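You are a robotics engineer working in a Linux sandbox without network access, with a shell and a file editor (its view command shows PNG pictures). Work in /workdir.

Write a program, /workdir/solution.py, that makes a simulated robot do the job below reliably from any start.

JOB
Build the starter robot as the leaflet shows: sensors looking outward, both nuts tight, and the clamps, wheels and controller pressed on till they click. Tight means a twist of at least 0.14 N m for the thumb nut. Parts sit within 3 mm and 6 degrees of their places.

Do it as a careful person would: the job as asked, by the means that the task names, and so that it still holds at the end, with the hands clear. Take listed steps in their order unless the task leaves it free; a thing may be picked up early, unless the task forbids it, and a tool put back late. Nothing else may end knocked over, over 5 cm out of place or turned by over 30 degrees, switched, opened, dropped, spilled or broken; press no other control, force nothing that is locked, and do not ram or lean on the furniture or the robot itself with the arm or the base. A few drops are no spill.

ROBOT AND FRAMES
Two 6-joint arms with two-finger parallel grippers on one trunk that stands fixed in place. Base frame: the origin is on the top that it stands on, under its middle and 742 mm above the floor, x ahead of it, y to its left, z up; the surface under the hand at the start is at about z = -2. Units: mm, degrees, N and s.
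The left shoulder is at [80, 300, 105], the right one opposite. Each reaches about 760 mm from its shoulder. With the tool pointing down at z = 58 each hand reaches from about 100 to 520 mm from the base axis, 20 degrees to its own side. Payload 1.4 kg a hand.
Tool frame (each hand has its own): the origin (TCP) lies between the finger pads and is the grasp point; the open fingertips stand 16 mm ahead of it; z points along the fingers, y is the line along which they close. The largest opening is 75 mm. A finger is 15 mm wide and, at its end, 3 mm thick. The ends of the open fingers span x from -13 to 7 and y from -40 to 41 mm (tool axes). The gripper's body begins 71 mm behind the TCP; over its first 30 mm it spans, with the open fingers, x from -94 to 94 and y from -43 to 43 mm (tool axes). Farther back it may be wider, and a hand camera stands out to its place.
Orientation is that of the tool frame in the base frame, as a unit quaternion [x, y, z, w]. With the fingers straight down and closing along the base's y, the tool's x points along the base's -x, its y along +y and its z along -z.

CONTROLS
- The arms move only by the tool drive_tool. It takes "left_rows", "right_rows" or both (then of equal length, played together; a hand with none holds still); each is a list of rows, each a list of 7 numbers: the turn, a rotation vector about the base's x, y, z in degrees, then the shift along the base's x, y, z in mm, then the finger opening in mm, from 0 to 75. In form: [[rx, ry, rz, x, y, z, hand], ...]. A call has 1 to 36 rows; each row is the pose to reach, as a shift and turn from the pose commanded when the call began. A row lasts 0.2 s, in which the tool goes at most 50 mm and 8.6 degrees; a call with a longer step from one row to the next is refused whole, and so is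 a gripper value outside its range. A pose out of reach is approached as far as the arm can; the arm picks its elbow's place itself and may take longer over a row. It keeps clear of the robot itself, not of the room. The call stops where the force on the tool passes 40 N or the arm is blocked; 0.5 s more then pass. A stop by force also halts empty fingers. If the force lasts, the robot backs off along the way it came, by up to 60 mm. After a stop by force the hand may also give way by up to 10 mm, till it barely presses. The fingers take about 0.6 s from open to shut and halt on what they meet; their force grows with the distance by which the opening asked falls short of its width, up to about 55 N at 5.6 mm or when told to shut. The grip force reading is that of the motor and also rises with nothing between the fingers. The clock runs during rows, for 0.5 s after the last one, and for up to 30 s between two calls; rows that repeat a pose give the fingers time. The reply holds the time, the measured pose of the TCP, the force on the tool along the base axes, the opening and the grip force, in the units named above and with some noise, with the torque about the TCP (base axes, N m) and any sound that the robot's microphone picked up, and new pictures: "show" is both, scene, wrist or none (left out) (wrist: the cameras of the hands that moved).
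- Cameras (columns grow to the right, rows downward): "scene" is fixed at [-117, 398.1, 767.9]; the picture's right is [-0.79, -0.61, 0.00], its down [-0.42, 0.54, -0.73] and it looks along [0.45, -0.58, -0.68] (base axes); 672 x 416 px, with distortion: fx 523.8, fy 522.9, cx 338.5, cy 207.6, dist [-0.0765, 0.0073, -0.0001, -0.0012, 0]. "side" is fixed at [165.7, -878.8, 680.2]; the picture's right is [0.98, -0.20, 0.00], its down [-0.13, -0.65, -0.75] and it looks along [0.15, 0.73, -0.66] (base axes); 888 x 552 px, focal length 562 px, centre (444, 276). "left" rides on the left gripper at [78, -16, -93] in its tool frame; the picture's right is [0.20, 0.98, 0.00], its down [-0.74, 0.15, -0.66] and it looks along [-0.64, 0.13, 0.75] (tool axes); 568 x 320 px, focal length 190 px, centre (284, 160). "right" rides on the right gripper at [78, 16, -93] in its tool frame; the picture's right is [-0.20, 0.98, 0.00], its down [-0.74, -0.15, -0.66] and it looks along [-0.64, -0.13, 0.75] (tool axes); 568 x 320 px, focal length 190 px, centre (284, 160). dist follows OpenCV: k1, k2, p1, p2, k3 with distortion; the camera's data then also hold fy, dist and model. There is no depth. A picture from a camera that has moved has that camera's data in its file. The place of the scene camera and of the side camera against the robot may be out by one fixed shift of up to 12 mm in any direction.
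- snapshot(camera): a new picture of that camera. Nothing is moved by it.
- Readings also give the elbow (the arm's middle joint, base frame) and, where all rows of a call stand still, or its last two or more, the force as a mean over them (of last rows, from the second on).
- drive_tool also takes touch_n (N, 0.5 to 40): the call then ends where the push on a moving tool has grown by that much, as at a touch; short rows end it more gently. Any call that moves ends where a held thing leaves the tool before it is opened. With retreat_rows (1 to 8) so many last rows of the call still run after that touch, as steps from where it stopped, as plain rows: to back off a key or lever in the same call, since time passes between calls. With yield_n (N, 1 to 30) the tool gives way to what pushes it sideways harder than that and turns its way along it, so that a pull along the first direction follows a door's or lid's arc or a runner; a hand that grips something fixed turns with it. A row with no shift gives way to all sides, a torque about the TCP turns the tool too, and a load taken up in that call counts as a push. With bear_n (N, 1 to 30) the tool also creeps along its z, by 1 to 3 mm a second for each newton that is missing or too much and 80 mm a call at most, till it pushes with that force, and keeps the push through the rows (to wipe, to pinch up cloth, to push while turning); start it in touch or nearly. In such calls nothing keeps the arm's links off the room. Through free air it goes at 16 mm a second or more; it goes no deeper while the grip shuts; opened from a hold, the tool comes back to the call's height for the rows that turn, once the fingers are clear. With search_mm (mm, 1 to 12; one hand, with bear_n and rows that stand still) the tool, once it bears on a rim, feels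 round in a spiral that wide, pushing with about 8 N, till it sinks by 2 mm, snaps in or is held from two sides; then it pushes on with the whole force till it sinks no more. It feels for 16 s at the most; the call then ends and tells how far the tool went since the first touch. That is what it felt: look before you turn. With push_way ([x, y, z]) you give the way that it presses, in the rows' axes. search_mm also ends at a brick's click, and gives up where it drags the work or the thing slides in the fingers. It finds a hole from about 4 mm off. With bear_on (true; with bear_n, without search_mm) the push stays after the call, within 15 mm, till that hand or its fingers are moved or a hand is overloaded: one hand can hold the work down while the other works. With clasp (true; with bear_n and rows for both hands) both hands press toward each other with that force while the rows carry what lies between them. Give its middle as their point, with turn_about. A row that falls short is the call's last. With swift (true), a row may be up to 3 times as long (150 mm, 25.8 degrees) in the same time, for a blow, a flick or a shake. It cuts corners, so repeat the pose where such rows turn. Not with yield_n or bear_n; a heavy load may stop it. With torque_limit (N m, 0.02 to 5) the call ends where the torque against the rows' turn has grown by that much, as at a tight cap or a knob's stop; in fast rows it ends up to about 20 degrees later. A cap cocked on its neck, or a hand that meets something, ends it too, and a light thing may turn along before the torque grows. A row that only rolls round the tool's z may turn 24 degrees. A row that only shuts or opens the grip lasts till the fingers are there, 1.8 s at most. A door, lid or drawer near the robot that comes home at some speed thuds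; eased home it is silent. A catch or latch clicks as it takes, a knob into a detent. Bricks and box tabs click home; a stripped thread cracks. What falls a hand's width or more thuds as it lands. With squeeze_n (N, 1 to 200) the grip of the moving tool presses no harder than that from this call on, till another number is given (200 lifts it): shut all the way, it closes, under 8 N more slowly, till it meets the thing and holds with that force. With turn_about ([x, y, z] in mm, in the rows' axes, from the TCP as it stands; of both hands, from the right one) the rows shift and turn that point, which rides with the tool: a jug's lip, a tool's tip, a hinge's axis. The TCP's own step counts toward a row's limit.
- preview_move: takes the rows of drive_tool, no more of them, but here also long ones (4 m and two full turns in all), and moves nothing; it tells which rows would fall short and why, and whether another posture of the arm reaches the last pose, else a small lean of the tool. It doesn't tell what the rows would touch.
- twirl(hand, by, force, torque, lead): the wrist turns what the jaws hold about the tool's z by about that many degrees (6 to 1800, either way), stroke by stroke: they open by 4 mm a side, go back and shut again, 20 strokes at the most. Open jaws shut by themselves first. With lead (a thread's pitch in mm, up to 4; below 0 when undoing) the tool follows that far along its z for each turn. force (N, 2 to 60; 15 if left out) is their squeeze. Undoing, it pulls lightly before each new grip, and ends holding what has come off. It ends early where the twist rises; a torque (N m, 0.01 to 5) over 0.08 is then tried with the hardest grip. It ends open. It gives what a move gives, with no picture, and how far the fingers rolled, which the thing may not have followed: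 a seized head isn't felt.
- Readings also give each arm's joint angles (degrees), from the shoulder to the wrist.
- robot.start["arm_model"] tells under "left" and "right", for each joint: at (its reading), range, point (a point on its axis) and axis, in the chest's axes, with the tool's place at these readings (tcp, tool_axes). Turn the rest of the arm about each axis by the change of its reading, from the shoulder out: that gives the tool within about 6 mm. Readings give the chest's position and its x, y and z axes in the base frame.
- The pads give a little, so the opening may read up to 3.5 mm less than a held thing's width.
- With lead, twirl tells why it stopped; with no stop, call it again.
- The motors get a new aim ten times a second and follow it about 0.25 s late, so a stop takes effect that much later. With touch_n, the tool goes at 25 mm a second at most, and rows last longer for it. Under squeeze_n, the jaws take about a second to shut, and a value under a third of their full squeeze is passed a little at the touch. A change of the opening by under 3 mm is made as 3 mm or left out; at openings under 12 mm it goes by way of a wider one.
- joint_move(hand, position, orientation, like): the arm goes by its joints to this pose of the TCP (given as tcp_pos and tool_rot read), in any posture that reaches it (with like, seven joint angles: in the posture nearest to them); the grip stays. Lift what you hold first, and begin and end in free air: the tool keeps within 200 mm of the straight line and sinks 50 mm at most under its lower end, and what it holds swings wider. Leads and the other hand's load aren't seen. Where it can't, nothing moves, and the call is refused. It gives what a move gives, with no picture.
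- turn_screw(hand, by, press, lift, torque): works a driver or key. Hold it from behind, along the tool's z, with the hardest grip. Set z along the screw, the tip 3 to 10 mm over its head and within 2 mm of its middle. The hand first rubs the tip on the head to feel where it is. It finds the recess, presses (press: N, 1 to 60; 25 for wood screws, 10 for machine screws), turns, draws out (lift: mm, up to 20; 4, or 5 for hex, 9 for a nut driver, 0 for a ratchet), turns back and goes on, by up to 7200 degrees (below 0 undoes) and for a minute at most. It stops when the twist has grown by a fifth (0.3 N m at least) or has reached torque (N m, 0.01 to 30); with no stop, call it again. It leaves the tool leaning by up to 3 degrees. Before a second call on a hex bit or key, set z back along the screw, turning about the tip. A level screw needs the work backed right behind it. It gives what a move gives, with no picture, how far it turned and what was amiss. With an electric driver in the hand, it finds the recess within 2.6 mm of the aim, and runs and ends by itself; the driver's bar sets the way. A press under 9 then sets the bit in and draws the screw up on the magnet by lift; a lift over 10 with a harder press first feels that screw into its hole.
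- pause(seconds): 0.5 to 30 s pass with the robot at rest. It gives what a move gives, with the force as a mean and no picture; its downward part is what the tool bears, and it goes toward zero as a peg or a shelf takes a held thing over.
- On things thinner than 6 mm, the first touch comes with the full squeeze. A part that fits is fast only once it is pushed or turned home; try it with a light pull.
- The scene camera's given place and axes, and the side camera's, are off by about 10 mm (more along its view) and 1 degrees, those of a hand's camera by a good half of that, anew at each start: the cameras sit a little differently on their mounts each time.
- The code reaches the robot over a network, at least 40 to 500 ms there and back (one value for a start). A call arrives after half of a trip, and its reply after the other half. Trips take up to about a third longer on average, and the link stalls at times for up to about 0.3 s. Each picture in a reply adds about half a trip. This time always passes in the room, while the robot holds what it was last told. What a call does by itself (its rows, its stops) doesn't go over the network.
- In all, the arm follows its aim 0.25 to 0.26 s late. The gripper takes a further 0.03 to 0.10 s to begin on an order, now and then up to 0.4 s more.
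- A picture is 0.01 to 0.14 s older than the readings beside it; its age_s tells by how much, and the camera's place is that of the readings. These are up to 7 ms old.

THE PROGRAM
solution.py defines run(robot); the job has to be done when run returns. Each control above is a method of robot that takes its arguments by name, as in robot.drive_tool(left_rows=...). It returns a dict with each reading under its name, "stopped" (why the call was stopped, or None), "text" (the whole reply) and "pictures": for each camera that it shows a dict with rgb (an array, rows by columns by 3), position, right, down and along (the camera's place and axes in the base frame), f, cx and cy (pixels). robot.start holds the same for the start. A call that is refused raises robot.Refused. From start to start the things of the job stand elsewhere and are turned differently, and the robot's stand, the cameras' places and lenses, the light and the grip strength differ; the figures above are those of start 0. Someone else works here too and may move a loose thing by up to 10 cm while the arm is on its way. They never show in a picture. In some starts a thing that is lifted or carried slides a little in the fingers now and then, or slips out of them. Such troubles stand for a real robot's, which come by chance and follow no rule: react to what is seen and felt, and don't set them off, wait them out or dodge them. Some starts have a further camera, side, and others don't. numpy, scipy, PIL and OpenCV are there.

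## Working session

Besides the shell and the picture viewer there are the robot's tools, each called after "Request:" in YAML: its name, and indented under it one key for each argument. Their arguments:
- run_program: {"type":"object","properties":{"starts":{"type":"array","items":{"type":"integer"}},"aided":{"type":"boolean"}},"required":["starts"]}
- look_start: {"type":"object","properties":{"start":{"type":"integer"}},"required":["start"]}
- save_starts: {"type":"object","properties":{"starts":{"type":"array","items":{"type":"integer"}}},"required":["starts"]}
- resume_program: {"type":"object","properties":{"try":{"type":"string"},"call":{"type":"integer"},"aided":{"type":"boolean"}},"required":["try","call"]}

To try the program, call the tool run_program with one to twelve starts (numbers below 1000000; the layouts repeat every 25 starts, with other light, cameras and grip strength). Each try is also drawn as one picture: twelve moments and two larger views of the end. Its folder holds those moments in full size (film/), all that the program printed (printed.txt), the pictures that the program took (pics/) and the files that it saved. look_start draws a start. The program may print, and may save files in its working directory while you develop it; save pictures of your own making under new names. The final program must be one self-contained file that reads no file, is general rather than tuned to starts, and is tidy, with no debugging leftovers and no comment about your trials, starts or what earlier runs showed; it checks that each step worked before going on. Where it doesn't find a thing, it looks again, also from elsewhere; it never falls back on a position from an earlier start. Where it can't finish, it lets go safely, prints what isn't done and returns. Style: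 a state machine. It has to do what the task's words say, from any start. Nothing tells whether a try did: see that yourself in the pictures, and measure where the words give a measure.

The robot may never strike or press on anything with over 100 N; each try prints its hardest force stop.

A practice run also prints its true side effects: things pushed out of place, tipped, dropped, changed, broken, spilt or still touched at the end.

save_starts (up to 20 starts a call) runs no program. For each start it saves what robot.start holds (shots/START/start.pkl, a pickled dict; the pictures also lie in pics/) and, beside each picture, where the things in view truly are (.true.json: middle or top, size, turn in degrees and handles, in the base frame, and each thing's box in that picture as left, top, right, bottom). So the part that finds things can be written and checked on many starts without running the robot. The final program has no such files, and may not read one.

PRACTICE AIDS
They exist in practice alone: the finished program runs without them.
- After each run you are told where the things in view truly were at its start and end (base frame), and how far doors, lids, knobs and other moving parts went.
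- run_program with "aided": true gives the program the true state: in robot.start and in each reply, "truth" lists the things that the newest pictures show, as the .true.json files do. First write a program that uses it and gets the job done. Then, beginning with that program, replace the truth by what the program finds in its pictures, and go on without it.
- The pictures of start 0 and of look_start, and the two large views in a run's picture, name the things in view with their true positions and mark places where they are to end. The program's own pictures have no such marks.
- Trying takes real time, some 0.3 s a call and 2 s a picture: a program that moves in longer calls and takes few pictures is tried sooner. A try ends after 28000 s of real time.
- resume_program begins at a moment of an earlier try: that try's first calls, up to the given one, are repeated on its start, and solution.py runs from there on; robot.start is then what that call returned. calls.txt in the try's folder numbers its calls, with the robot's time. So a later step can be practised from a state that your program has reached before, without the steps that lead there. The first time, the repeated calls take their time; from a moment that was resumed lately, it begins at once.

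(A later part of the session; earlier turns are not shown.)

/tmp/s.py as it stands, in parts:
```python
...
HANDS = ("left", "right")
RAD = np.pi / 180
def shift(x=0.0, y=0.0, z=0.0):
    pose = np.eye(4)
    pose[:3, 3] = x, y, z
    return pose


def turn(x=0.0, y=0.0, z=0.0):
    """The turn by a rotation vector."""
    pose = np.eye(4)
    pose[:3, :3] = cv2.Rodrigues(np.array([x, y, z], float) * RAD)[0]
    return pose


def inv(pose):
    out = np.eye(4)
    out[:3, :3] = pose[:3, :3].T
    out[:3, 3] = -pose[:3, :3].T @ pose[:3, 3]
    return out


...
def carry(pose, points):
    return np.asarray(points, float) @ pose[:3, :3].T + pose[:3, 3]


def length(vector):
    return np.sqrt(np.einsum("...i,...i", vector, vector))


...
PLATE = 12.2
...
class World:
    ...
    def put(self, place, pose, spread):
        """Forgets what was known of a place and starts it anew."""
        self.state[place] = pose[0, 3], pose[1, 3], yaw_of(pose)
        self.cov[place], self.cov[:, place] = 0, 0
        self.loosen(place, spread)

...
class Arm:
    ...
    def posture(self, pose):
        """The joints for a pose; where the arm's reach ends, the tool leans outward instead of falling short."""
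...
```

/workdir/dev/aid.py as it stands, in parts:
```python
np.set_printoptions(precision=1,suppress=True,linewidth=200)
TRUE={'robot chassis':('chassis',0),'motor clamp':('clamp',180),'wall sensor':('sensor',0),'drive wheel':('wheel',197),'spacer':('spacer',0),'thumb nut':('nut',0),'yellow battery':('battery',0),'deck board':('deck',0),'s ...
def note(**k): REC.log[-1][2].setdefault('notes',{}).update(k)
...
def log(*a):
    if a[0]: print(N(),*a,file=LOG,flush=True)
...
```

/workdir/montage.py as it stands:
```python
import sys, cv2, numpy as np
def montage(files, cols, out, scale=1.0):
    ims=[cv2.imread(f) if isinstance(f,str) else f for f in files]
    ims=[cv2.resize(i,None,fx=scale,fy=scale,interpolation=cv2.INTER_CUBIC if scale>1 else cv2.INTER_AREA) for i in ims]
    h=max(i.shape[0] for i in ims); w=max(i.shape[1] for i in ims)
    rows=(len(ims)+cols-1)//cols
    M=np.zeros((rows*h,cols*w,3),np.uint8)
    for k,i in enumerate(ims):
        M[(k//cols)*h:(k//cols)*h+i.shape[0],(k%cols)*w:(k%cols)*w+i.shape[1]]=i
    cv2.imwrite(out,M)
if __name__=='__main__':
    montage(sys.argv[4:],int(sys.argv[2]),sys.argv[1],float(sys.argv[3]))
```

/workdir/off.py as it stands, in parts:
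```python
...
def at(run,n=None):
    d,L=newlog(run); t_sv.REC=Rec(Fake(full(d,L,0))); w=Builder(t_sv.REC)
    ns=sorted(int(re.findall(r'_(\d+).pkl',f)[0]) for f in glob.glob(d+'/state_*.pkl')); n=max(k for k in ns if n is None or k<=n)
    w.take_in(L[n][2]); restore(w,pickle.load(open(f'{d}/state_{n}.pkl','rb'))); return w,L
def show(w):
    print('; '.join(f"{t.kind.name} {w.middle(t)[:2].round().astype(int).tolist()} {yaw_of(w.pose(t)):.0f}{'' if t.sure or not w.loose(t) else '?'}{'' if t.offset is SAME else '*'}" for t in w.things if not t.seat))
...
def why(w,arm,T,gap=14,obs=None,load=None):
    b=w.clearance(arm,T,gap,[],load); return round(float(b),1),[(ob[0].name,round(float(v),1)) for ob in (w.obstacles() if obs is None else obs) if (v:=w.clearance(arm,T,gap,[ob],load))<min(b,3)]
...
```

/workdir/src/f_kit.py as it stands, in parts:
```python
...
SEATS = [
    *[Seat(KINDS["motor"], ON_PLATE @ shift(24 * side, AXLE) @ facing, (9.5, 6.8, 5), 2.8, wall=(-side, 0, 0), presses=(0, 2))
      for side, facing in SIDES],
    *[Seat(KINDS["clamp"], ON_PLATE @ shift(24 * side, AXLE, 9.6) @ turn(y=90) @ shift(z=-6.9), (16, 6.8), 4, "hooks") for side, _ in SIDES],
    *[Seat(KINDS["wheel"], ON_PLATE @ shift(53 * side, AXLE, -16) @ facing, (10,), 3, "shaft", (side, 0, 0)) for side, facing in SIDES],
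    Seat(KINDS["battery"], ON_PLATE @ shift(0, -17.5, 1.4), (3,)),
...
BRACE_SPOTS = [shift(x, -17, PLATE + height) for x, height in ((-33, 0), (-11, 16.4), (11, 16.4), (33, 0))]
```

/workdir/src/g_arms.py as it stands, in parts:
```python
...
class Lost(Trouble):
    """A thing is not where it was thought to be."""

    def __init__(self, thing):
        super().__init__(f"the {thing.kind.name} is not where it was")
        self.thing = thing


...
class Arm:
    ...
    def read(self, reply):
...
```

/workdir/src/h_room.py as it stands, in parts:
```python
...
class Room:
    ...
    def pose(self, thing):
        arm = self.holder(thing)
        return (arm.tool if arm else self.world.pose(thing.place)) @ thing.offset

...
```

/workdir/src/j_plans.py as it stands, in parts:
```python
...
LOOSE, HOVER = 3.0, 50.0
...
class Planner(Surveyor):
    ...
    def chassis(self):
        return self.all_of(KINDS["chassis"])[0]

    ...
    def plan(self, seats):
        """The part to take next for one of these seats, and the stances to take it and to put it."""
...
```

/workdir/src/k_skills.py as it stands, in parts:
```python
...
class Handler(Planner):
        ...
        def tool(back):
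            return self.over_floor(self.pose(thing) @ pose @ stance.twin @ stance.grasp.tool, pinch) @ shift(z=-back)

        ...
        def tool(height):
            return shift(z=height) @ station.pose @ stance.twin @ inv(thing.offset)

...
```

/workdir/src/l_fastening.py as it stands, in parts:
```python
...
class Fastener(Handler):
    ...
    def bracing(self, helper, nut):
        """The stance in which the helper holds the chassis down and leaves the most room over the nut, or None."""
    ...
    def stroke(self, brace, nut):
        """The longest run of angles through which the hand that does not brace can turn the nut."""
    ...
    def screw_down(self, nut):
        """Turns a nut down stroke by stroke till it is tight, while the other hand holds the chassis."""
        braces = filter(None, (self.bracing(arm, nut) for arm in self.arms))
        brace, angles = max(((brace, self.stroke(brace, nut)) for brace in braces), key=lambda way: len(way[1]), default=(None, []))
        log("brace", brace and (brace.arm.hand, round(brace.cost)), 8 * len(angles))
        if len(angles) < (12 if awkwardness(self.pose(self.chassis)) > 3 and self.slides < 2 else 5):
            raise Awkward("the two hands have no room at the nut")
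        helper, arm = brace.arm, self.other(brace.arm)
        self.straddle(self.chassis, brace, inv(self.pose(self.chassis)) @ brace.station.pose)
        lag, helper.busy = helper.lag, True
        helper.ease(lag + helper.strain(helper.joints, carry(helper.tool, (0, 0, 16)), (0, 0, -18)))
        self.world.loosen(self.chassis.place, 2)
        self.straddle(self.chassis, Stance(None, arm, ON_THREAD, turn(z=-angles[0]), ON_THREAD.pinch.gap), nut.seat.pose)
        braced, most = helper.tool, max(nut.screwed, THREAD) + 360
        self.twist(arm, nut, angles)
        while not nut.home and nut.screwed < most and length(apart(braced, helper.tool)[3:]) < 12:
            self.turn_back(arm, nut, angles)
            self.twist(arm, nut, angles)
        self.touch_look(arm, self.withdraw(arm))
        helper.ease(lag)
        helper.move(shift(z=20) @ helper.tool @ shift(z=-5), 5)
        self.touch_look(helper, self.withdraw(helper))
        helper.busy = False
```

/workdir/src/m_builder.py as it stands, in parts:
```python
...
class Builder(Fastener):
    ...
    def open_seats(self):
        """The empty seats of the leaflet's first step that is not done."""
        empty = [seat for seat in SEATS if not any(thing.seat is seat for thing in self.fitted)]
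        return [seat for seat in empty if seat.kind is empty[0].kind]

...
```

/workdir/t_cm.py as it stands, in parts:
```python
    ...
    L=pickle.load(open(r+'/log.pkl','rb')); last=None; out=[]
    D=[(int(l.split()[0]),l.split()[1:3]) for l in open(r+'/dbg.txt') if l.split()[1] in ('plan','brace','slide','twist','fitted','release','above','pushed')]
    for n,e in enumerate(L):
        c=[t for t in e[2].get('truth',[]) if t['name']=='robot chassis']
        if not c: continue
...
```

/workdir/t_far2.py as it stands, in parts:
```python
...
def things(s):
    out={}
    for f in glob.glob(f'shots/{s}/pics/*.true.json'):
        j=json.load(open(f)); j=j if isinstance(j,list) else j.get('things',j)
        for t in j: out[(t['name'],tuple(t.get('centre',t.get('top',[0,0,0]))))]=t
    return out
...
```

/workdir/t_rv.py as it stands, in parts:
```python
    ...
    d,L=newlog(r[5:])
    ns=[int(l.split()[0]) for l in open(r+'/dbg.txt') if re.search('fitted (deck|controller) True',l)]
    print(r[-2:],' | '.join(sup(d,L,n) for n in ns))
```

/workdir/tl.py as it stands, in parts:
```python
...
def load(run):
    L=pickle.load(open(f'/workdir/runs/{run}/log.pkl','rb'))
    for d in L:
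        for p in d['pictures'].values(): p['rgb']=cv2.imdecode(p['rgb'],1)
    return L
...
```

```bash
cd /workdir; cat > t_end.py <<'E'
from tl import *
NM={'motor clamp':'clamp','wall sensor':'sensor','drive wheel':'wheel','spacer':'spacer','thumb nut':'nut','yellow battery':'battery','deck board':'deck','square motor':'motor'}
for r in sorted(glob.glob('runs/'+sys.argv[1])):
    try: L=pickle.load(open(r+'/log.pkl','rb'))
    except Exception: continue
    T=next(e[2]['truth'] for e in L[::-1] if any(t['name']=='robot chassis' for t in e[2].get('truth',[])) and len(e[2]['truth'])>12)
    c=[t for t in T if t['name']=='robot chassis'][0]; C=inv(shift(*c['centre'])@turn(z=c['yaw'])@shift(z=-24.5)); out=[]
    for t in T:
        k=NM.get(t['name'])
        if not k: continue
        e=min([carry(C,t['centre'])-carry(s.pose,s.kind.solid.middle) for s in SEATS if s.kind.name==k],key=length)
        tilt=abs((t['tilt']+45)%90-45); z0=-2 if k=='battery' else -1
        if length(e)<40 and (length(e[:2])>2.2 or abs(e[2]-z0)>1.3 or tilt>2.5): out.append(f"{k}{e.round(1)}/{t['tilt']}")
    tr=[l.split('(')[0].split()[0]+':'+l.split("'")[1].replace('the ','').replace(' is not where it was','?')[:22] for l in open(r+'/dbg.txt') if 'TROUBLE' in l and 'no room at the nut' not in l]
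    print(r[5:],len(L),*out,'|',*tr[:14])
E
python3 t_end.py '052*'; python3 t_end.py '048*' | cut -d'|' -f1
```

```text
052_start51 1032 | 888:chassis?
052_start53 951 motor[-0.3  0.3  0.3]/90 motor[ 0.1 -0.2  0.3]/90 spacer[-0.4  0.2  0.3]/0 spacer[-0.4 -0.3  0.3]/0 spacer[-0.7 -0.3  0.3]/0 deck[-0.5  0.6  0.5]/0 battery[-0.6 -0.5  0.4]/8 sensor[-0.2  0.   0.3]/0 sensor[0.3 0.8 0.3]/1 sensor[-0.5  0.2  0.3]/1 wheel[ 0.6 -0.2  0.3]/90 wheel[-1.8  0.3  0.3]/90 |
052_start57 1366 motor[-0.4  0.4  0.3]/90 motor[-0.6 -0.6  0.3]/90 spacer[-1.1 -0.6  0.3]/0 spacer[-0.9 -0.6  0.3]/0 spacer[-1.  -0.7  0.3]/0 spacer[-1.  -0.7  0.3]/0 deck[ 0.  -0.6  0.5]/0 sensor[ 0.  -0.   0.3]/1 sensor[-0.8  0.2  0.3]/0 sensor[-0.2  0.2  0.3]/0 wheel[-1.  -0.6  0.3]/90 |
052_start61 1223 motor[-0.4 -0.3  0.3]/90 motor[-0.8 -0.1  0.3]/90 spacer[-0.6 -0.7  0.3]/0 spacer[-0.8 -0.4  0.3]/0 spacer[-1.2 -0.   0.3]/0 spacer[-0.4 -1.1  0.3]/0 deck[-1.4 -1.   0.5]/0 battery[-1.1 -0.5 -0.6]/2 sensor[ 0.2 -0.1  0.3]/0 sensor[ 0.9 -0.6  0.3]/1 sensor[-0.2 -0.2  0.3]/1 wheel[0.4 0.2 0.3]/90 | 274:no hand gets at place  328:battery?
052_start63 588 battery[0.2 0.  0.4]/2 sensor[-0.1  0.6  0.3]/1 sensor[ 0.7 -0.4  0.3]/1 | 576:right arm has no free  576:right arm has no free  576:right arm has no free  576:right arm has no free  586:right arm has no free  586:right arm has no free  586:right arm has no free  586:right arm has no free 
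052_start65 1370 motor[-0.6  0.7  0.3]/90 motor[0.2 0.2 0.3]/90 spacer[0.1 0.5 0.3]/0 spacer[-0.6 -0.1  0.3]/0 spacer[-0.3  0.2  0.3]/0 spacer[-0.8 -0.4  0.3]/0 deck[-0.4 -0.7  0.5]/0 battery[-1.1 -0.5 -0.6]/8 sensor[-0.5  0.7  0.3]/0 sensor[-0.1  0.9  0.3]/2 sensor[-0.4  0.1  0.3]/0 wheel[0.4 0.2 0.3]/90 | 158:no hand can take clamp 160:clamp? 165:no hand can take clamp 289:no hand gets at place  442:no hand can take senso 491:no sensor was found 715:no hand can take space 779:something is in way of
052_start67 1354 battery[ 0.1 -0.9 -1.6]/4 | 420:right arm has no free  494:no sensor was found 703:nut?
052_start69 1048 |
052_start71 1254 spacer[-0.3 -0.5  0.3]/0 spacer[-0.3  1.2  0.3]/0 spacer[0.2 0.5 0.3]/0 spacer[ 0.3 -0.7  0.3]/0 deck[-0.   0.4  0.5]/0 sensor[0.2 0.4 0.3]/3 | 94:right arm has no free  235:no hand gets at place  287:battery?
052_start72 1162 motor[-0.   0.3  0.3]/90 motor[ 0.6 -0.3  0.3]/90 spacer[0.  0.2 0.3]/0 spacer[-0.   0.4  0.3]/0 spacer[-0.   0.   0.3]/0 spacer[-1.1 -0.4  0.3]/0 deck[-0.8  0.2  0.5]/0 sensor[0.6 0.3 0.3]/1 sensor[0.  0.6 0.3]/0 sensor[-0.3  0.1  0.3]/1 wheel[-0.6 -1.   0.3]/90 nut[0.  0.2 0.8]/0 | 581:no hand gets at place  593:spacer?
052_start99 1651 motor[0.6 0.3 0.3]/90 motor[0.4 0.5 0.3]/90 sensor[1.2 0.3 0.3]/1 sensor[0.7 1.  0.3]/0 sensor[1.1 0.9 0.3]/1 wheel[-1.1  0.3  0.3]/90 | 46:motor? 172:no hand can take clamp 195:no hand can take clamp 247:no hand can take clamp 254:no hand can take clamp 261:no hand can take clamp 269:no hand can take clamp 276:no hand can take clamp 412:no wheel was found 445:no wheel was found 544:no hand can take batte 554:battery faces other wa
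048_start50 1178 
048_start52 1224 motor[0.4 0.1 0.3]/90 motor[ 0.4 -0.8  0.3]/90 sensor[-0.9 -0.5  0.3]/0 sensor[-0.  -0.5  0.3]/2 sensor[ 0.2  9.9 -5.7]/49 wheel[ 1.3 -0.7  0.3]/90 
048_start54 944 motor[ 0.1 -0.4  0.3]/90 motor[ 0.1 -0.2  0.3]/90 battery[-0.2  0.  -0.6]/0 sensor[-1.5  0.1  0.3]/1 sensor[-0.9  0.3  0.3]/0 sensor[-1.2  0.7  0.3]/1 wheel[-0.9  0.3  0.3]/90 
048_start56 1007 battery[10.   6.5  3.4]/0 sensor[0.8 0.2 0.3]/1 sensor[ 0.  -0.   0.3]/1 
048_start58 920 
048_start60 1303 sensor[-0.4  0.1  0.3]/1 sensor[-0.5  0.7  0.3]/1 sensor[-0.1  0.9  0.3]/1 
048_start62 770 
048_start64 1166 motor[ 0.2 -0.7  0.3]/90 motor[0.8 0.1 0.3]/90 spacer[ 0.9 -0.6  0.3]/0 spacer[0.8 0.4 0.3]/0 spacer[0.4 0.1 0.3]/0 spacer[0.5 0.  0.3]/0 deck[1.2 0.6 0.5]/0 sensor[ 0.3 -0.   0.3]/1 sensor[-0.1  0.4  0.3]/1 sensor[ 0.4 -0.   0.3]/1 wheel[ 1.4 -0.   0.3]/90 nut[0.4 0.1 0.8]/0 
048_start66 951 motor[ 0.1 -0.2  0.3]/90 motor[ 0.1 -0.4  0.3]/90 sensor[0.1 0.1 0.3]/1 sensor[-0.5 -0.1  0.3]/1 sensor[-0.2  0.4  0.3]/0 wheel[1.3 0.1 0.3]/90 
048_start68 1013 
048_start70 1325 spacer[-0.5 -0.1  0.3]/0 spacer[ 0.8 -0.1  0.3]/0 spacer[0.4 0.2 0.3]/0 spacer[-1.1 -0.1  0.3]/0 deck[-0.   0.3  0.5]/0 
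048_start74 112 motor[-0.2 -0.4  0.3]/90 motor[ 0.4 -0.7  0.3]/90 
```

```bash
cd /workdir; sed -i "s/z0=-2 if k=='battery' else -1/z0=-1.7 if k=='battery' else -0.3/" t_end.py; python3 t_end.py '04[356]*' | cut -d'|' -f1 | grep -F '['; cat runs/04[3-8]_*/dbg.txt runs/052_*/dbg.txt | grep "fitted battery" | awk '{print $5,$6,$NF}' | tr '\n' ';'; echo; for s in 53 65 63 67; do n=$(grep "fitted battery" runs/052_start$s/dbg.txt | head -1 | cut -d' ' -f1); python3 d.py 052_start$s $((n-14)) $n | grep -v plan | cut -c1-130; done; grep -n "CHASSIS\|BATTERY" -A3 src/c_shapes.py | head -40
```

```text
043_start13 432 battery[ 0.8 -0.2  0.4]/1 sensor[0.7 0.2 1.3]/1 sensor[0.5 1.1 1.3]/2 
043_start2 338 motor[ 1.6 -0.1  2.3]/82 clamp[-0.2 -0.1  1.7]/6 
043_start20 272 motor[ 0.1 -0.4  2.3]/91 
043_start22 1031 battery[-0.2 -0.9 -0.6]/5 
045_start1 1115 battery[ 0.2 -0.5 -0.6]/4 sensor[0.3 0.2 1.3]/0 
045_start12 1054 motor[0.2 0.8 2.3]/89 motor[ 0.3 -0.2  2.3]/90 spacer[ 0.2 -0.5  0.3]/4 spacer[-0.6 -0.6  4.3]/4 spacer[-0.3 -0.8  3.3]/4 spacer[ 0.7 -0.2  1.3]/4 deck[ 0.5 -2.9  8.5]/18 battery[-0.1  0.9 -1.6]/4 sensor[ 0.   0.8 -1.7]/5 sensor[ 0.5  0.3 -3.7]/4 sensor[ 0.1  0.1 -3.7]/5 clamp[ 0.1 -0.2  1.7]/4 wheel[-1.1 -0.8  2.3]/90 clamp[-0.2 -0.1  2.7]/4 
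045_start16 1564 sensor[1.7 1.5 1.3]/10 
045_start18 1230 sensor[-1.   0.4  2.3]/4 
045_start21 1135 sensor[1.3 0.1 2.3]/0 
045_start23 1207 battery[ 0.3  1.  -0.6]/4 
045_start3 1087 battery[ 0.5 -0.9 -0.6]/9 
045_start5 1009 sensor[-0.6  0.1  1.3]/1 
046_start14 421 wheel[ 2.1 -1.  -0.7]/90 
046_start29 1320 wheel[-2.1 -0.7 -0.7]/90 
046_start38 1053 sensor[ 0.1  0.1 -0.7]/3 
046_start47 1279 sensor[-0.4 -0.5  0.3]/4 
-1.0 0.84 -2]/0;0.3 0.87 0]/1;0.5 0.73 -1]/1;0.2 0.82 -2]/1;-1.5 0.8 -1]/0;-0.3 0.8 -1]/0;-1.4 0.93 -2]/0;-0.3 0.82 -2]/1;-0.8 0.91 -2]/0;0.3 0.87 -1]/2;-0.9 0.86 -2]/0;-0.6 0.88 -2]/0;-1.4 0.86 -2]/0;-1.4 0.86 -2]/0;0.1 0.87 -2]/1;-0.8 0.91 -1]/0;-1.3 0.83 -2]/1;-0.4 0.81 -1]/0;0.9 0.73 -1]/0;-0.1 0.88 -1]/0;-0.3 0.74 -1]/1;-0.5 0.88 -2]/0;-0.3 0.88 -2]/1;0.1 0.89 -2]/1;-0.0 0.79 -1]/1;0.4 0.91 -2]/1;-1.8 0.87 -2]/1;-0.4 0.87 -1]/1;-0.6 0.87 -2]/0;-0.2 0.86 -1]/2;0.3 0.86 -1]/0;-0.9 0.79 -2]/0;-1.0 0.87 -2]/0;0.3 0.78 -2]/0;-1.6 0.83 -2]/0;-1.3 0.86 -1]/0;-0.5 0.85 -2]/1;-0.1 0.84 -2]/0;-0.4 0.87 -2]/1;-0.2 0.85 -2]/1;-1.9 0.85 -2]/1;-1.1 0.93 -2]/1;-0.8 0.8 -1]/2;0.0 0.87 0]/2;0.6 0.79 -1]/0;-0.3 0.74 -2]/1;-1.2 0.81 -2]/0;-0.6 0.82 -1]/2;-1.4 0.83 -1]/1;-1.3 0.88 -2]/0;
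283 picked -0.9 [-0. -0.2 0. -0.4 -0. -0.2] 
287 above [ 0.1 -0.2 0. -0.2 0.3 4.8] T[250, 205, 23]-132/0 [1 0 4]/1 
288 in [-0.1 -0.1 0.1 0.2 0.3 0.2] [0.6 0.6 2.7] T[250, 205, 23]-132/0 [1 0 0]/0 
289 in [-0.1 -0.1 0.1 0.2 0.4 -0.8] [-0.2 0.7 5.5] T[250, 205, 23]-132/0 [ 1 0 -1]/0 
290 in [-0.1 0.1 0.1 0.2 0.4 -0.9] [0.4 1.2 6.4] T[250, 205, 23]-132/0 [ 1 0 -1]/0 
292 pushed [-0.6 0.4 0.1 0.4 0.4 -0.8] 6 T[250, 204, 23]-132/0 [ 1 0 -2]/1 
294 release 2.0 0.2 
295 fitted battery True -1.9 0.85 T[249, 204, 23]-132/0 [ 1 0 -2]/1 
361 above [ 0.1 0.2 -0. -0.7 -0.3 5.9] T[307, -23, 15]-160/0 [0 0 5]/0 
362 in [-0.1 0.1 0. -0.6 -0.4 1. ] [0.3 0. 0.3] T[307, -23, 15]-160/0 [ 0 -1 0]/0 
363 in [-0.2 0.2 -0. -0.8 -0.3 -0.4] [0.5 0.7 1.6] T[307, -23, 15]-160/0 [ 0 -1 -1]/0 
364 in [-0.2 0.2 -0.1 -0.8 -0.3 -0.8] [0.5 0.1 2.6] T[307, -23, 15]-160/0 [ 0 -1 -1]/0 
366 pushed [-0. 0.1 0. -0.5 -0.4 -0.1] 6 T[307, -23, 15]-160/0 [ 0 -1 -1]/0 
368 release 3.0 0.2 
369 fitted battery True 0.6 0.79 T[307, -23, 15]-160/0 [ 0 -1 -1]/0 
261 picked -0.8 [ 0. -0.2 -0.1 -0.6 0. -2. ] 
265 above [-0. 0.2 -0.1 -0.1 0.7 4.8] T[299, 385, 23]126/0 [0 1 4]/0 
266 in [-0.2 0.1 -0.3 -0.3 0.1 0.5] [-0.5 -0.4 2.3] T[299, 385, 23]126/0 [1 0 0]/0 
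267 in [-0.1 0.1 -0.3 -0.4 0.1 0.4] [-1.4 -0.5 3.6] T[299, 385, 23]126/0 [1 0 0]/0 
269 pushed [-0. 0.1 -0.4 -0.1 0.1 0.6] 6 T[299, 385, 23]126/0 [1 0 0]/0 
271 release 4.0 0.2 
272 fitted battery True 0.0 0.87 T[299, 385, 23]126/0 [1 0 0]/2 
370 pushed [-0. -0.2 0.1 -0.8 0.4 2.1] 6 T[257, 112, 24]128/0 [-1 0 1]/0 
372 wiggled [ 0.1 -0.1 0.2 1. -1.9 2.5] [ 0.9 -0.2 0.5] T[257, 112, 24]128/0 [ 1 -1 1]/0 
373 in [ 0. -0.1 0.2 -0.1 -0.6 2. ] [-0.8 1.5 1.9] T[257, 112, 24]128/0 [ 1 -1 1]/0 
375 pushed [-0.1 -0.2 0.3 0.2 -0.6 2.3] 6 T[257, 112, 24]128/0 [ 1 -1 1]/0 
378 wiggled [-0.1 -0.7 0.4 -2.9 0.3 2.6] [-2.5 2.4 1.3] T[258, 111, 24]127/0 [-1 1 1]/1 
379 in [-0.1 0.3 0.7 -0.6 0.4 2.1] [0. 0. 2.3] T[258, 110, 24]127/0 [0 0 1]/1 
381 pushed [ 0.1 -0.1 1. -0.6 0.5 2.2] 6 T[258, 110, 24]127/0 [0 0 1]/0 
383 release 4.0 0.2 
384 fitted battery True -0.3 0.74 T[258, 110, 24]127/0 [ 0 0 -2]/1 
14:CHASSIS = Solid(paired([rod(*POSTS[2], 5, (0, PLATE - 3.5), DARK, 6)]) + placed(shift(z=PLATE), [
15-    prism([(-45.9, 59.5), (-45.9, -43.5), (-29.9, -59.5), (29.9, -59.5), (45.9, -43.5), (45.9, 59.5)], (-3.5, 0), BLUE),
16-    box((-5.75, 5.75), (AXLE - 11.05, AXLE + 11.05), (0, 9.5), BLUE),
17-    *placed(shift(y=-17.45), rim(22.5, 11.5, 2.3, (0, 4.3), BLUE)),
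--
33:BATTERY = Solid([box((-21.9, 21.9), (-11, 11), (0, 15), YELLOW), box((-17, 17), (-8, 8), (15, 15.02), WHITE)])
34-SENSOR = Solid([box((-7, 7), (-2.5, 2.5), (0, 8), BLACK), box((-9, 9), (-3.9, 3.9), (8, 28), BLACK),
35-                box((-8.8, 8.8), (3.9, 4.1), (8.2, 27.8), GREEN),
36-                *ball(4.5, -5.9, 18.6, 3.4, RED), *ball(-4.5, -5.9, 18.6, 3.4, WHITE)])
```

```bash
cd /workdir; cat > t_rel.py <<'E'
# t_rel.py name RUN... : when a fitted part's true pose changed
import sys,pickle,numpy as np
name=sys.argv[1]
for run in sys.argv[2:]:
  L=pickle.load(open(f'runs/{run}/log.pkl','rb')); last={}; out=[]
  D=[(int(l.split()[0]),l.split()[1]) for l in open(f'runs/{run}/dbg.txt') if l.split()[1] in ('plan','brace','slide','twist','fitted','release','above','pushed')]
  n0=[int(l.split()[0]) for l in open(f'runs/{run}/dbg.txt') if f'fitted {name} True' in l][-1]
  for n,e in enumerate(L):
    T=e[2].get('truth')
    if not T or n<n0: continue
    c=[t for t in T if t['name']=='robot chassis']
    if not c: continue
    c=c[0]; a=np.radians(c['yaw']); R=np.array([[np.cos(a),np.sin(a),0],[-np.sin(a),np.cos(a),0],[0,0,1]])
    cur=[np.r_[R@(np.array(t['centre'])-c['centre']),t['tilt']] for t in T if name in t['name']]
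    for p in [p for p in cur if np.linalg.norm(p[:2])<75]:
        k=round(p[0]/33)
        if k not in last or (np.abs(p-last[k])>(3,3,1.5,2.5)).any():
            x=[x for x in D if x[0]<=n][-1]; out.append(f"{n}({x[1]}+{n-x[0]}) {k}:z{p[2]:.0f}/{p[3]:.0f}"); last[k]=p
  print(run,'; '.join(out[:14]),len(out))
E
python3 t_rel.py battery 052_start53 052_start65 045_start3 043_start22 052_start67; python3 t_rel.py sensor 045_start16 045_start18 045_start21 046_start47 052_start71
```

```text
052_start53 295(plan+0) 0:z-5/1; 920(twist+4) 0:z-3/8 2
052_start65 369(plan+0) 0:z-4/0; 1338(twist+4) 0:z-4/8 2
045_start3 315(plan+0) 0:z-5/1; 1055(plan+0) 0:z-4/9 2
043_start22 390(plan+0) 0:z-4/0; 974(plan+0) 0:z-4/5 2
052_start67 384(plan+0) 0:z-5/1; 1021(twist+4) 0:z-4/5; 1076(brace+7) 0:z-5/1; 1324(twist+4) 0:z-5/4 4
045_start16 652(plan+0) -1:z2/0; 652(plan+0) 1:z2/2; 652(plan+0) 0:z5/1; 761(plan+10) -1:z2/5; 1030(above+8) -1:z2/2; 1040(above+18) -1:z0/4; 1041(above+19) -1:z2/3; 1278(twist+2) -1:z0/3; 1283(twist+0) -1:z2/2; 1285(twist+2) -1:z0/3; 1290(twist+7) -1:z2/2; 1296(twist+1) -1:z0/3; 1305(twist+10) -1:z2/2; 1314(twist+2) -1:z0/3 16
045_start18 535(plan+0) -1:z1/1; 535(plan+0) 0:z1/1; 535(plan+0) 1:z4/1; 833(brace+8) 1:z4/4 4
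045_start21 416(plan+0) 1:z2/0; 416(plan+0) -1:z4/1; 416(plan+0) 0:z2/1; 701(brace+7) 1:z4/2; 701(brace+7) -1:z2/2; 709(twist+0) -1:z4/0; 710(twist+1) -1:z2/1; 714(twist+0) -1:z4/0; 715(twist+1) -1:z2/1; 719(twist+0) 1:z2/0; 719(twist+0) -1:z4/0; 720(twist+1) -1:z2/1; 724(twist+0) -1:z4/0; 725(twist+1) -1:z2/1 55
046_start47 443(plan+0) -1:z2/0; 443(plan+0) 0:z2/2; 443(plan+0) 1:z2/1; 1102(plan+0) -1:z2/4 4
052_start71 401(plan+0) -1:z2/1; 401(plan+0) 0:z2/0; 401(plan+0) 1:z2/1; 1205(twist+8) -1:z1/4 4
```

```bash
cd /workdir; cat > t_br.py <<'E'
from off import *
from multiprocessing import Pool
def f(r):
    out=[]
    ns=[int(l.split()[0]) for l in open(r+'/dbg.txt') if ' brace ' in l]; tw=[int(l.split()[0]) for l in open(r+'/dbg.txt') if ' twist ' in l]
    ns=sorted({n for n in ns if any(0<t-n<32 for t in tw) and not any(0<m-n<25 for m in ns)})
    for n in ns[:2]:
        w,L=at(r[5:],n); nut=next(t for t in w.fitted if not t.home); o=[]
        for spots in (ALL,ALL[::3]):
            tl.BRACE_SPOTS[:]=spots
            braces=filter(None,(w.bracing(a,nut) for a in w.arms))
            b,an=max(((b,w.stroke(b,nut)) for b in braces),key=lambda way:len(way[1]),default=(None,[]))
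            o.append(b and f"x{(inv(w.pose(w.chassis))@b.station.pose)[0,3]*np.sign(nut.seat.pose[0,3]):.0f} c{b.cost:.0f} l{np.arccos(-b.tool[2,2])/RAD:.0f} s{8*len(an)}")
        out.append(' -> '.join(map(str,o)))
    return r[5:]+' '+' | '.join(out)
ALL=list(tl.BRACE_SPOTS)
with Pool(2) as p: print(*p.map(f,sorted(glob.glob('runs/052*')+glob.glob('runs/048*'))if 0 else [r for r in sorted(glob.glob('runs/052*')+glob.glob('runs/048*')) if glob.glob(r+'/log.pkl')]),sep='\n')
E
time python3 t_br.py
```

```text
048_start50 x-33 c18 l50 s88 -> x-33 c18 l50 s88 | x-33 c26 l34 s56 -> x-33 c26 l34 s56
048_start52 x-33 c22 l51 s152 -> x-33 c22 l51 s152 | x-11 c26 l58 s72 -> x33 c50 l50 s8
048_start54 x-33 c14 l51 s128 -> x-33 c14 l51 s128 | x-33 c21 l51 s192 -> x-33 c21 l51 s192
048_start56 x-33 c13 l51 s192 -> x-33 c13 l51 s192 | x-11 c19 l58 s64 -> x33 c38 l51 s40
048_start58 x-33 c18 l51 s152 -> x-33 c18 l51 s152 | x-33 c26 l51 s208 -> x-33 c26 l51 s208
048_start60 x-11 c20 l54 s88 -> x-33 c22 l34 s80 | x-11 c29 l38 s40 -> x33 c54 l32 s0
048_start62 
048_start64 x-33 c13 l51 s168 -> x-33 c13 l51 s168 | x-11 c30 l53 s48 -> x33 c38 l51 s40
048_start66 x-33 c13 l51 s152 -> x-33 c13 l51 s152 | x-33 c13 l51 s184 -> x-33 c13 l51 s184
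048_start68 
048_start70 x-33 c13 l51 s80 -> x-33 c13 l51 s80 | x-33 c18 l38 s80 -> x-33 c18 l38 s80
048_start74 
052_start51 x-11 c21 l54 s64 -> x33 c44 l51 s40 | x-33 c17 l51 s184 -> x-33 c17 l51 s184
052_start53 x-33 c31 l51 s200 -> x-33 c31 l51 s200 | x-11 c29 l58 s96 -> x33 c53 l50 s16
052_start57 x-11 c25 l54 s56 -> x33 c64 l34 s0 | x-33 c44 l51 s56 -> x-33 c44 l51 s56
052_start61 x-33 c16 l51 s72 -> x-33 c16 l51 s72 | x-33 c23 l38 s80 -> x-33 c23 l38 s80
052_start63 
052_start65 x-11 c22 l50 s64 -> x-33 c24 l34 s80 | x-11 c28 l58 s64 -> x33 c57 l32 s0
052_start67 x-11 c23 l54 s64 -> x-33 c34 l50 s0 | x-11 c22 l51 s64 -> x-33 c25 l38 s80
052_start69 x-33 c17 l50 s184 -> x-33 c17 l50 s184 | x-33 c17 l50 s72 -> x-33 c17 l50 s72
052_start71 x-11 c19 l58 s56 -> x-33 c26 l32 s32 | x11 c27 l50 s48 -> x-33 c28 l34 s80
052_start72 x-33 c29 l51 s192 -> x-33 c29 l51 s192 | x-11 c31 l58 s64 -> x33 c50 l50 s16
052_start99 x-11 c20 l58 s64 -> x33 c81 l51 s0 | x-11 c21 l50 s64 -> x-33 c22 l34 s80
real	0m49.342s
user	1m33.708s
sys	0m0.862s
```

```bash
cd /workdir; cat > t_tmp.py <<'E'
from off import *
for run,n1 in (('052_start53',920),('052_start65',1338),('048_start56',950)):
    nb=[int(l.split()[0]) for l in open(f'runs/{run}/dbg.txt') if ' brace ' in l][-1]
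    w,L=at(run,nb); h=[h for h in HANDS if h+'_rows' in L[n1][1]][0]; arm=w.arms[HANDS.index(h)]
    ch=lambda n:next((shift(*t['centre'])@turn(z=t['yaw']) for k in range(n,0,-1) for t in L[k][2].get('truth',[]) if 'chassis' in t['name']))
    C0=w.pose(w.chassis); c0=ch(nb); print(run)
    for n in [nb+9,nb+14,nb+25,(nb+n1)//2,n1-3,n1-2,n1-1,n1,n1+1]:
        arm.read(L[n][2]); C=C0@inv(c0)@ch(n); T=inv(C)@arm.tool
        b=[(carry(inv(ch(n)),t['centre']).round(),t['tilt']) for t in L[n][2].get('truth',[]) if 'battery' in t['name']]
        print(n,carry(T,(0,0,16))-(0,0,PLATE),arm.force@C[:3,:3],b, T[:3,2] if n==n1 else '')
E
python3 t_tmp.py; grep -n "def ease" -A12 src/g_arms.py
```

```text
052_start53
764 [  9.3 -15.9  11.6] [ 0.5  0.4 17.5] [(array([  0., -17.,  -5.]), 0)] 
769 [  9.3 -15.9  11.6] [ 0.5  0.6 16.8] [(array([  0., -17.,  -5.]), 0)] 
780 [  9.9 -16.2  11.5] [ 1.1  0.2 16.6] [(array([  0., -17.,  -5.]), 0)] 
837 [  9.8 -16.1  11.3] [ 0.1  2.1 16.5] [(array([  1., -17.,  -5.]), 0)] 
917 [ 10.4 -16.7  11.4] [-0.   0.7 17.5] [(array([  1., -17.,  -5.]), 0)] 
918 [ 10.4 -16.7  11.4] [-0.6 -0.6 17.2] [(array([  1., -17.,  -5.]), 0)] 
919 [ 10.2 -14.1  17.9] [-2.4 -2.1  0.1] [(array([  1., -17.,  -5.]), 1)] 
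920 [  9.4 -18.9  29.5] [-3.  -1.5 -0.6] [(array([  1., -17.,  -3.]), 8)] [-0.2  0.8 -0.6]
921 [ 23.3 -54.   53.1] [ 0.8 -0.1  0.5] [(array([  1., -17.,  -3.]), 8)] 
052_start65
1106 [-11.7 -11.7  25.8] [-0.7 -0.3 -0.1] [(array([ -0., -17.,  -5.]), 0)] 
1111 [ -7.3 -16.9  14.8] [ 0.5 -0.1 14.8] [(array([ -0., -17.,  -5.]), 0)] 
1122 [ -7.3 -16.9  14.8] [-0.2  0.2 16.1] [(array([ -0., -17.,  -5.]), 0)] 
1217 [ -8.4 -17.   14.3] [ 0.3 -0.2 19.3] [(array([ -1., -17.,  -5.]), 0)] 
1335 [ -8.3 -17.5  14.1] [-0.1  0.1 18.1] [(array([ -1., -17.,  -5.]), 0)] 
1336 [ -8.3 -17.5  14.1] [-0.2  0.2 18. ] [(array([ -1., -17.,  -5.]), 0)] 
1337 [ -9.5 -13.9  18.2] [ 1.  -0.6  2.5] [(array([ -1., -17.,  -5.]), 1)] 
1338 [-14.5 -15.6  32.3] [ 0.5  0.7 -0.3] [(array([ -1., -18.,  -4.]), 8)] [-0.3  0.7 -0.6]
1339 [ -1.  -48.7  60.2] [-0.9 -0.2 -0.9] [(array([ -1., -18.,  -4.]), 8)] 
048_start56
719 [ -5.1 -16.6  13.3] [-1.2  0.2 16.5] [(array([  1., -17.,  -5.]), 0)] 
724 [ -5.  -16.6  13.3] [-1.7 -0.3 16.4] [(array([  1., -17.,  -5.]), 0)] 
735 [ -4.7 -16.8  13.3] [-1.7  1.3 16.5] [(array([  1., -18.,  -5.]), 0)] 
830 [ -4.8 -16.3  13.2] [-1.1  1.4 16.6] [(array([  1., -17.,  -5.]), 0)] 
947 [ -4.9 -16.5  13.2] [-0.4  0.2 16.5] [(array([  1., -18.,  -5.]), 0)] 
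948 [ -4.9 -16.5  13.2] [-0.3  0.  17.1] [(array([  1., -18.,  -5.]), 0)] 
949 [ -7.  -14.5  18. ] [-1.6  0.   1.8] [(array([  1., -18.,  -5.]), 0)] 
950 [-12.6 -17.9  27.8] [-0.5 -0.6 -0.3] [(array([ 10., -10.,   0.]), 0)] [ 0.3  0.8 -0.6]
951 [-12.5 -17.9  27.7] [-1.1  0.7 -1. ] [(array([ 10., -10.,   0.]), 0)] 
108:    def ease(self, lag, **options):
109-        """Takes back the push that has built up since the joints trailed by lag."""
110-        return self.send(postures_between(self.hand, self.joints + self.lag, self.joints + lag, 8), **options)
111-
112-    def posture(self, pose):
113-        """The joints for a pose; where the arm's reach ends, the tool leans outward instead of falling short."""
114-        outward = np.r_[unit(np.cross(pose[:3, 3] - BASE[self.hand], (0, 0, 1))), 0, 0, 0]
115-        for lean in range(30):
116-            joints = self.joints_for(moved(pose, lean * outward))
117-            if joints[2] > LOWEST[2] + 3 and joints[3] < HIGHEST[3] - 2:
118-                break
119-        return joints
120-
```

```bash
cd /workdir; sed -n 1,32p src/c_shapes.py; python3 - <<'E'
s=open('/workdir/t_br.py').read()
s=s.replace("for spots in (ALL,ALL[::3]):","for spots in (NEW,):").replace("ALL=list(tl.BRACE_SPOTS)","NEW=[shift(s*x,y,PLATE) for s in (-1,1) for x,y in eval(sys.argv[1])]")
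s=s.replace(":.0f} c{b.cost",":.0f},{(inv(w.pose(w.chassis))@b.station.pose)[1,3]:.0f} c{b.cost").replace("r[5:]+' '+","r[-2:]+' '+")
open('/workdir/t_br.py','w').write(s)
E
time python3 t_br.py "((33,-17),(34,-27),(38,-10),(0.1,-38),(12,-39),(21,-36),(17,-47))" | grep x
```

```text
# ------------------------------------------------------------------ the shapes of the kit, as they lie on the table

BLUE, NAVY, GREEN, JADE, RED = (0.28, 0.53, 1.02), (0.27, 0.3, 0.62), (0.2, 0.72, 0.36), (0.36, 0.84, 0.5), (1.1, 0.2, 0.24)
ORANGE, YELLOW, GOLD, BRASS, BRONZE = (1.25, 0.62, 0.22), (1.3, 1.05, 0.2), (1.6, 1.25, 0.6), (1.0, 0.74, 0.26), (0.62, 0.47, 0.17)
WHITE, CREAM, STEEL, GLINT = (1.3, 1.3, 1.3), (1.25, 1.23, 1.15), (0.9, 0.9, 0.92), (1.9, 1.9, 1.9)
GREY, DARK, BLACK, SPOKES = (0.62, 0.62, 0.6), (0.33, 0.33, 0.35), (0.24, 0.23, 0.24), (1.25, 0.98, 0.85)

PLATE = 12.2
AXLE = 27.6
POSTS = ((26.1, 6.6), (-26.1, 6.6), (33.05, 48.7), (-33.05, 48.7))
SLOTS = (shift(0, -52.55), shift(32.05, -42.5) @ turn(z=45), shift(-32.05, -42.5) @ turn(z=-45))
ALONG_X = turn(y=90)

CHASSIS = Solid(paired([rod(*POSTS[2], 5, (0, PLATE - 3.5), DARK, 6)]) + placed(shift(z=PLATE), [
    prism([(-45.9, 59.5), (-45.9, -43.5), (-29.9, -59.5), (29.9, -59.5), (45.9, -43.5), (45.9, 59.5)], (-3.5, 0), BLUE),
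    box((-5.75, 5.75), (AXLE - 11.05, AXLE + 11.05), (0, 9.5), BLUE),
    *placed(shift(y=-17.45), rim(22.5, 11.5, 2.3, (0, 4.3), BLUE)),
    *[piece for slot in SLOTS for piece in placed(slot, rim(7.2, 2.75, 2.6, (0, 7.9), BLUE))],
    *paired([*[box(xs, (AXLE + side * 8.4, AXLE + side * 11.15), (0, 6.8), BLUE)
               for xs in ((5.75, 16.4), (31.6, 45.5)) for side in (-1, 1)],
             box((42.4, 45.5), (AXLE - 8.4, AXLE + 8.4), (0, 5.1), BLUE),
             rod(*POSTS[0], 2.4, (0, 29), STEEL, 10), cone(*POSTS[0], (2.4, 1.3), (29, 31), STEEL, 10),
             rod(*POSTS[2], 2.4, (0, 35), STEEL, 10), cone(*POSTS[2], (2.4, 1.5), (35, 37.3), STEEL, 10)])]))
MOTOR = Solid(placed(shift(z=8) @ ALONG_X, [
    box((-7.2, 7.2), (-7.2, 7.2), (-18.2, -16.2), BLACK), box((-7.5, 7.5), (-7.5, 7.5), (-16.2, 3.4), STEEL),
    box((-8, 8), (-8, 8), (3.4, 18.1), BRASS), rod(0, 0, 1.4, (18.1, 33), GLINT, 8)]))
CLAMP = Solid([box((-9.4, -6.5), (-11.45, 11.45), (0, 13.8), ORANGE),
               *[box((-6.5, 9.4), (side * 8.35, side * 11.45), (0, 13.8), ORANGE) for side in (-1, 1)]])
WHEEL = Solid(placed(shift(z=24) @ ALONG_X, [
    rod(0, 0, 20, (-5.4, 5.4), BLACK, 24), rod(0, 0, 16, (-5.9, 0), CREAM, 24), rod(0, 0, 16, (0, 5.9), SPOKES, 24),
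    rod(0, 0, 2.8, (-5.92, -5.9), DARK, 12)]))
HUB = np.array([carry(shift(5.9, 0, 24) @ turn(x=angle), (0, 0, radius)) for radius in (7, 11) for angle in range(0, 360, 6)])
50 x-38,-10 c13 l51 s96 | x-33,-17 c26 l34 s56
52 x-33,-17 c22 l51 s152 | x33,-17 c50 l50 s8
54 x-38,-10 c13 l51 s152 | x-33,-17 c21 l51 s192
56 x-33,-17 c13 l51 s192 | x-38,-10 c27 l34 s48
58 x-33,-17 c18 l51 s152 | x-33,-17 c26 l51 s208
60 x-33,-17 c22 l34 s80 | x38,-10 c42 l45 s0
64 x-33,-17 c13 l51 s168 | x33,-17 c38 l51 s40
66 x-33,-17 c13 l51 s152 | x-33,-17 c13 l51 s184
70 x-33,-17 c13 l51 s80 | x-38,-10 c21 l50 s176
51 x38,-10 c40 l51 s56 | x-33,-17 c17 l51 s184
53 x-33,-17 c31 l51 s200 | x-38,-10 c26 l51 s104
57 x38,-10 c42 l45 s0 | x-38,-10 c43 l58 s48
61 x-38,-10 c13 l51 s80 | x-33,-17 c26 l51 s72
65 x-33,-17 c24 l34 s80 | x-38,-10 c27 l32 s56
67 x-33,-17 c34 l50 s0 | x-33,-17 c25 l38 s80
69 x-33,-17 c17 l50 s184 | x-38,-10 c13 l51 s80
71 x-38,-10 c20 l51 s80 | x-33,-17 c28 l34 s80
72 x-33,-17 c29 l51 s192 | x33,-17 c50 l50 s16
99 x-38,-10 c24 l32 s40 | x-38,-10 c22 l38 s72
real	1m48.303s
user	3m23.910s
sys	0m1.861s
```

```bash
cd /workdir; cat > t_br2.py <<'E'
from off import *
from multiprocessing import Pool
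tl.BRACE_SPOTS[:]=[shift(s*x,y,PLATE) for s in (-1,1) for x,y in ((33,-17),(37,-10))]
w,L=at('052_start69',1040); w.things=[t for t in w.things if t.seat or t is w.chassis or t is w.leaflet]
for t in [t for t in w.things if t.kind.name=='controller']: w.things.remove(t)
for a in w.arms: a.held=None
nuts=[t for t in w.fitted if t.kind.name=='nut']; print(w.pose(w.leaflet)[:2,3],len(nuts))
def f(xy):
    out=[]
    for yaw in range(-180,180,20):
        w.world.put(w.chassis.place,shift(*xy)@turn(z=yaw),1); o=[]
        for nut in nuts:
            braces=filter(None,(w.bracing(a,nut) for a in w.arms))
            o.append(max((len(w.stroke(b,nut)) for b in braces),default=0))
        out.append(f"{o[0]:2}/{o[1]:<2}")
    return f"{xy[0]:3},{xy[1]:<4} "+' '.join(out)
print(' '*8,*[f'{y:^5}' for y in range(-180,180,20)])
with Pool(2) as p: print(*p.map(f,[(x,y) for y in (0,100,200) for x in (250,320,400)]),sep='\n')
E
time python3 t_br2.py
```

```text
[546.8  15.3] 2
         -180  -160  -140  -120  -100   -80   -60   -40   -20    0    20    40    60    80    100   120   140   160 
250,0    12/10 11/9  14/4  10/7   0/6   0/0   6/7   3/12 10/9  10/11  2/6   7/7   7/10  6/8   9/7   8/7   4/5   6/0 
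320,0    10/10 10/24 14/25 17/4  10/0   7/7   6/16  9/12 24/10 10/10  7/2   8/3   2/8  13/9  10/12  7/9   3/9   0/6 
400,0     0/1  13/6  15/3  18/0   8/0   2/2   2/6   0/10  1/14  4/5   0/0  13/5  16/8  14/10 11/13  8/15  0/6   0/6 
250,100   8/5   9/8  12/24 10/6   0/6   0/7   5/17  7/17  7/14  8/11 21/9  10/0   2/4  13/5  10/6   8/6   7/0   1/0 
320,100   5/28 10/10 13/23 11/22  1/22  5/20  7/17  7/14 26/12 24/12 22/4  18/0  17/5  14/7  11/10  8/8   6/8   0/0 
400,100   0/2   6/4   4/4   1/5   1/8   1/13  0/17  0/15 10/15 25/6  22/2  20/0  18/4  15/6  12/7   9/7   7/2   0/0 
250,200   0/0   5/0   4/9   2/25  0/22  5/21  7/22  7/20  6/17  8/11 23/2  22/1  12/0  11/2  10/5  10/5   9/0   0/0 
320,200   1/0   0/3   0/27  0/23  5/23  7/21  7/22  7/20  6/17 25/13 24/6  21/6  20/0  17/0  14/0  11/0   8/0   0/0 
400,200   0/0   0/7   0/13  0/25  5/24  4/21  7/19  7/17 28/16 27/6  24/6  21/0  20/0  17/0  14/0  11/0   0/0   0/0 
real	3m10.595s
user	5m54.924s
sys	0m1.485s
```

```bash
cd /workdir; sed -n 1,83p src/e_world.py | grep -n "def put" -B3 -A14; python3 d.py 052_start63 545 588 | cut -c1-170 | uniq | tail -14; cat > t_tmp.py <<'E'
from off import *
w,L=at('052_start63',576); show(w); print([(a.joints,a.held and a.held.kind.name) for a in w.arms])
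part,t,p=w.plan(w.open_seats()); arm=t.arm
goal=arm.posture(t.tool@shift(z=-HOVER)); print(arm.hand,goal,why(w,arm,w.world.tool(arm.hand,goal),t.gap),why(w,arm,arm.tool,t.gap))
E
python3 t_tmp.py
```

```text
24-        self.state, self.cov = np.pad(self.state, (0, 3)), np.pad(self.cov, (0, 3))
25-        return np.arange(len(self.state) - 3, len(self.state))
26-
27:    def put(self, place, pose, spread):
28-        """Forgets what was known of a place and starts it anew."""
29-        self.state[place] = pose[0, 3], pose[1, 3], yaw_of(pose)
30-        self.cov[place], self.cov[:, place] = 0, 0
31-        self.loosen(place, spread)
32-
33-    def loosen(self, place, spread):
34-        self.cov[place, place] += np.square(spread)
35-
36-    def pose(self, place):
37-        x, y, yaw = self.state[place]
38-        return shift(x, y, self.table) @ turn(z=yaw)
39-
40-    def travel(self, hand, degrees):
41-        """The part of an arm's error that depends on its posture fades as its joints move."""
576 brace ('right', 31) 96 
576 TROUBLE Trouble('the right arm has no free way') [('fasten', 2665), ('screw_down', 2513), ('straddle', 2074), ('travel', 1118)] 
576 brace ('right', 36) 88 
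576 TROUBLE Awkward('the two hands have no room at the nut') [('fasten', 2665), ('screw_down', 2511)] 
576 slide left [ 0. 0. 0. 15. -60. 0.] 6 0 2 
584 release 4.600000000000001 0.5 
586 brace ('right', 25) 80 
586 TROUBLE Trouble('the right arm has no free way') [('fasten', 2665), ('screw_down', 2513), ('straddle', 2074), ('travel', 1118)] 
586 brace ('right', 27) 80 
586 TROUBLE Trouble('the right arm has no free way') [('fasten', 2665), ('screw_down', 2513), ('straddle', 2074), ('travel', 1118)] 
586 brace ('right', 31) 80 
586 TROUBLE Trouble('the right arm has no free way') [('fasten', 2665), ('screw_down', 2513), ('straddle', 2074), ('travel', 1118)] 
586 brace ('right', 32) 88 
586 TROUBLE Trouble('the right arm has no free way') [('fasten', 2665), ('screw_down', 2513), ('straddle', 2074), ('travel', 1118)] 
leaflet [562, -39] -133; nut [134, 167] 6; strip [182, -59] 43; controller [612, 360] -63; chassis [307, 239] 23; wheel stand [132, 62] -156; wheel stand [467, 138] 44; deck stand [633, 245] -132
[(array([-18.2,  -0. , 111.5,  68.5,  -0.4,  49.8]), None), (array([-119.9,   -0.2,  102. ,   80.3,   -0.3,    0. ]), None)]
plan nut 8 left [133.6 167. ] [318.7 296.6] [0, 0]
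left [-69.5 -17.1 130.9  64.9   1.5  29.6] (2.3, []) (22.0, [])
```

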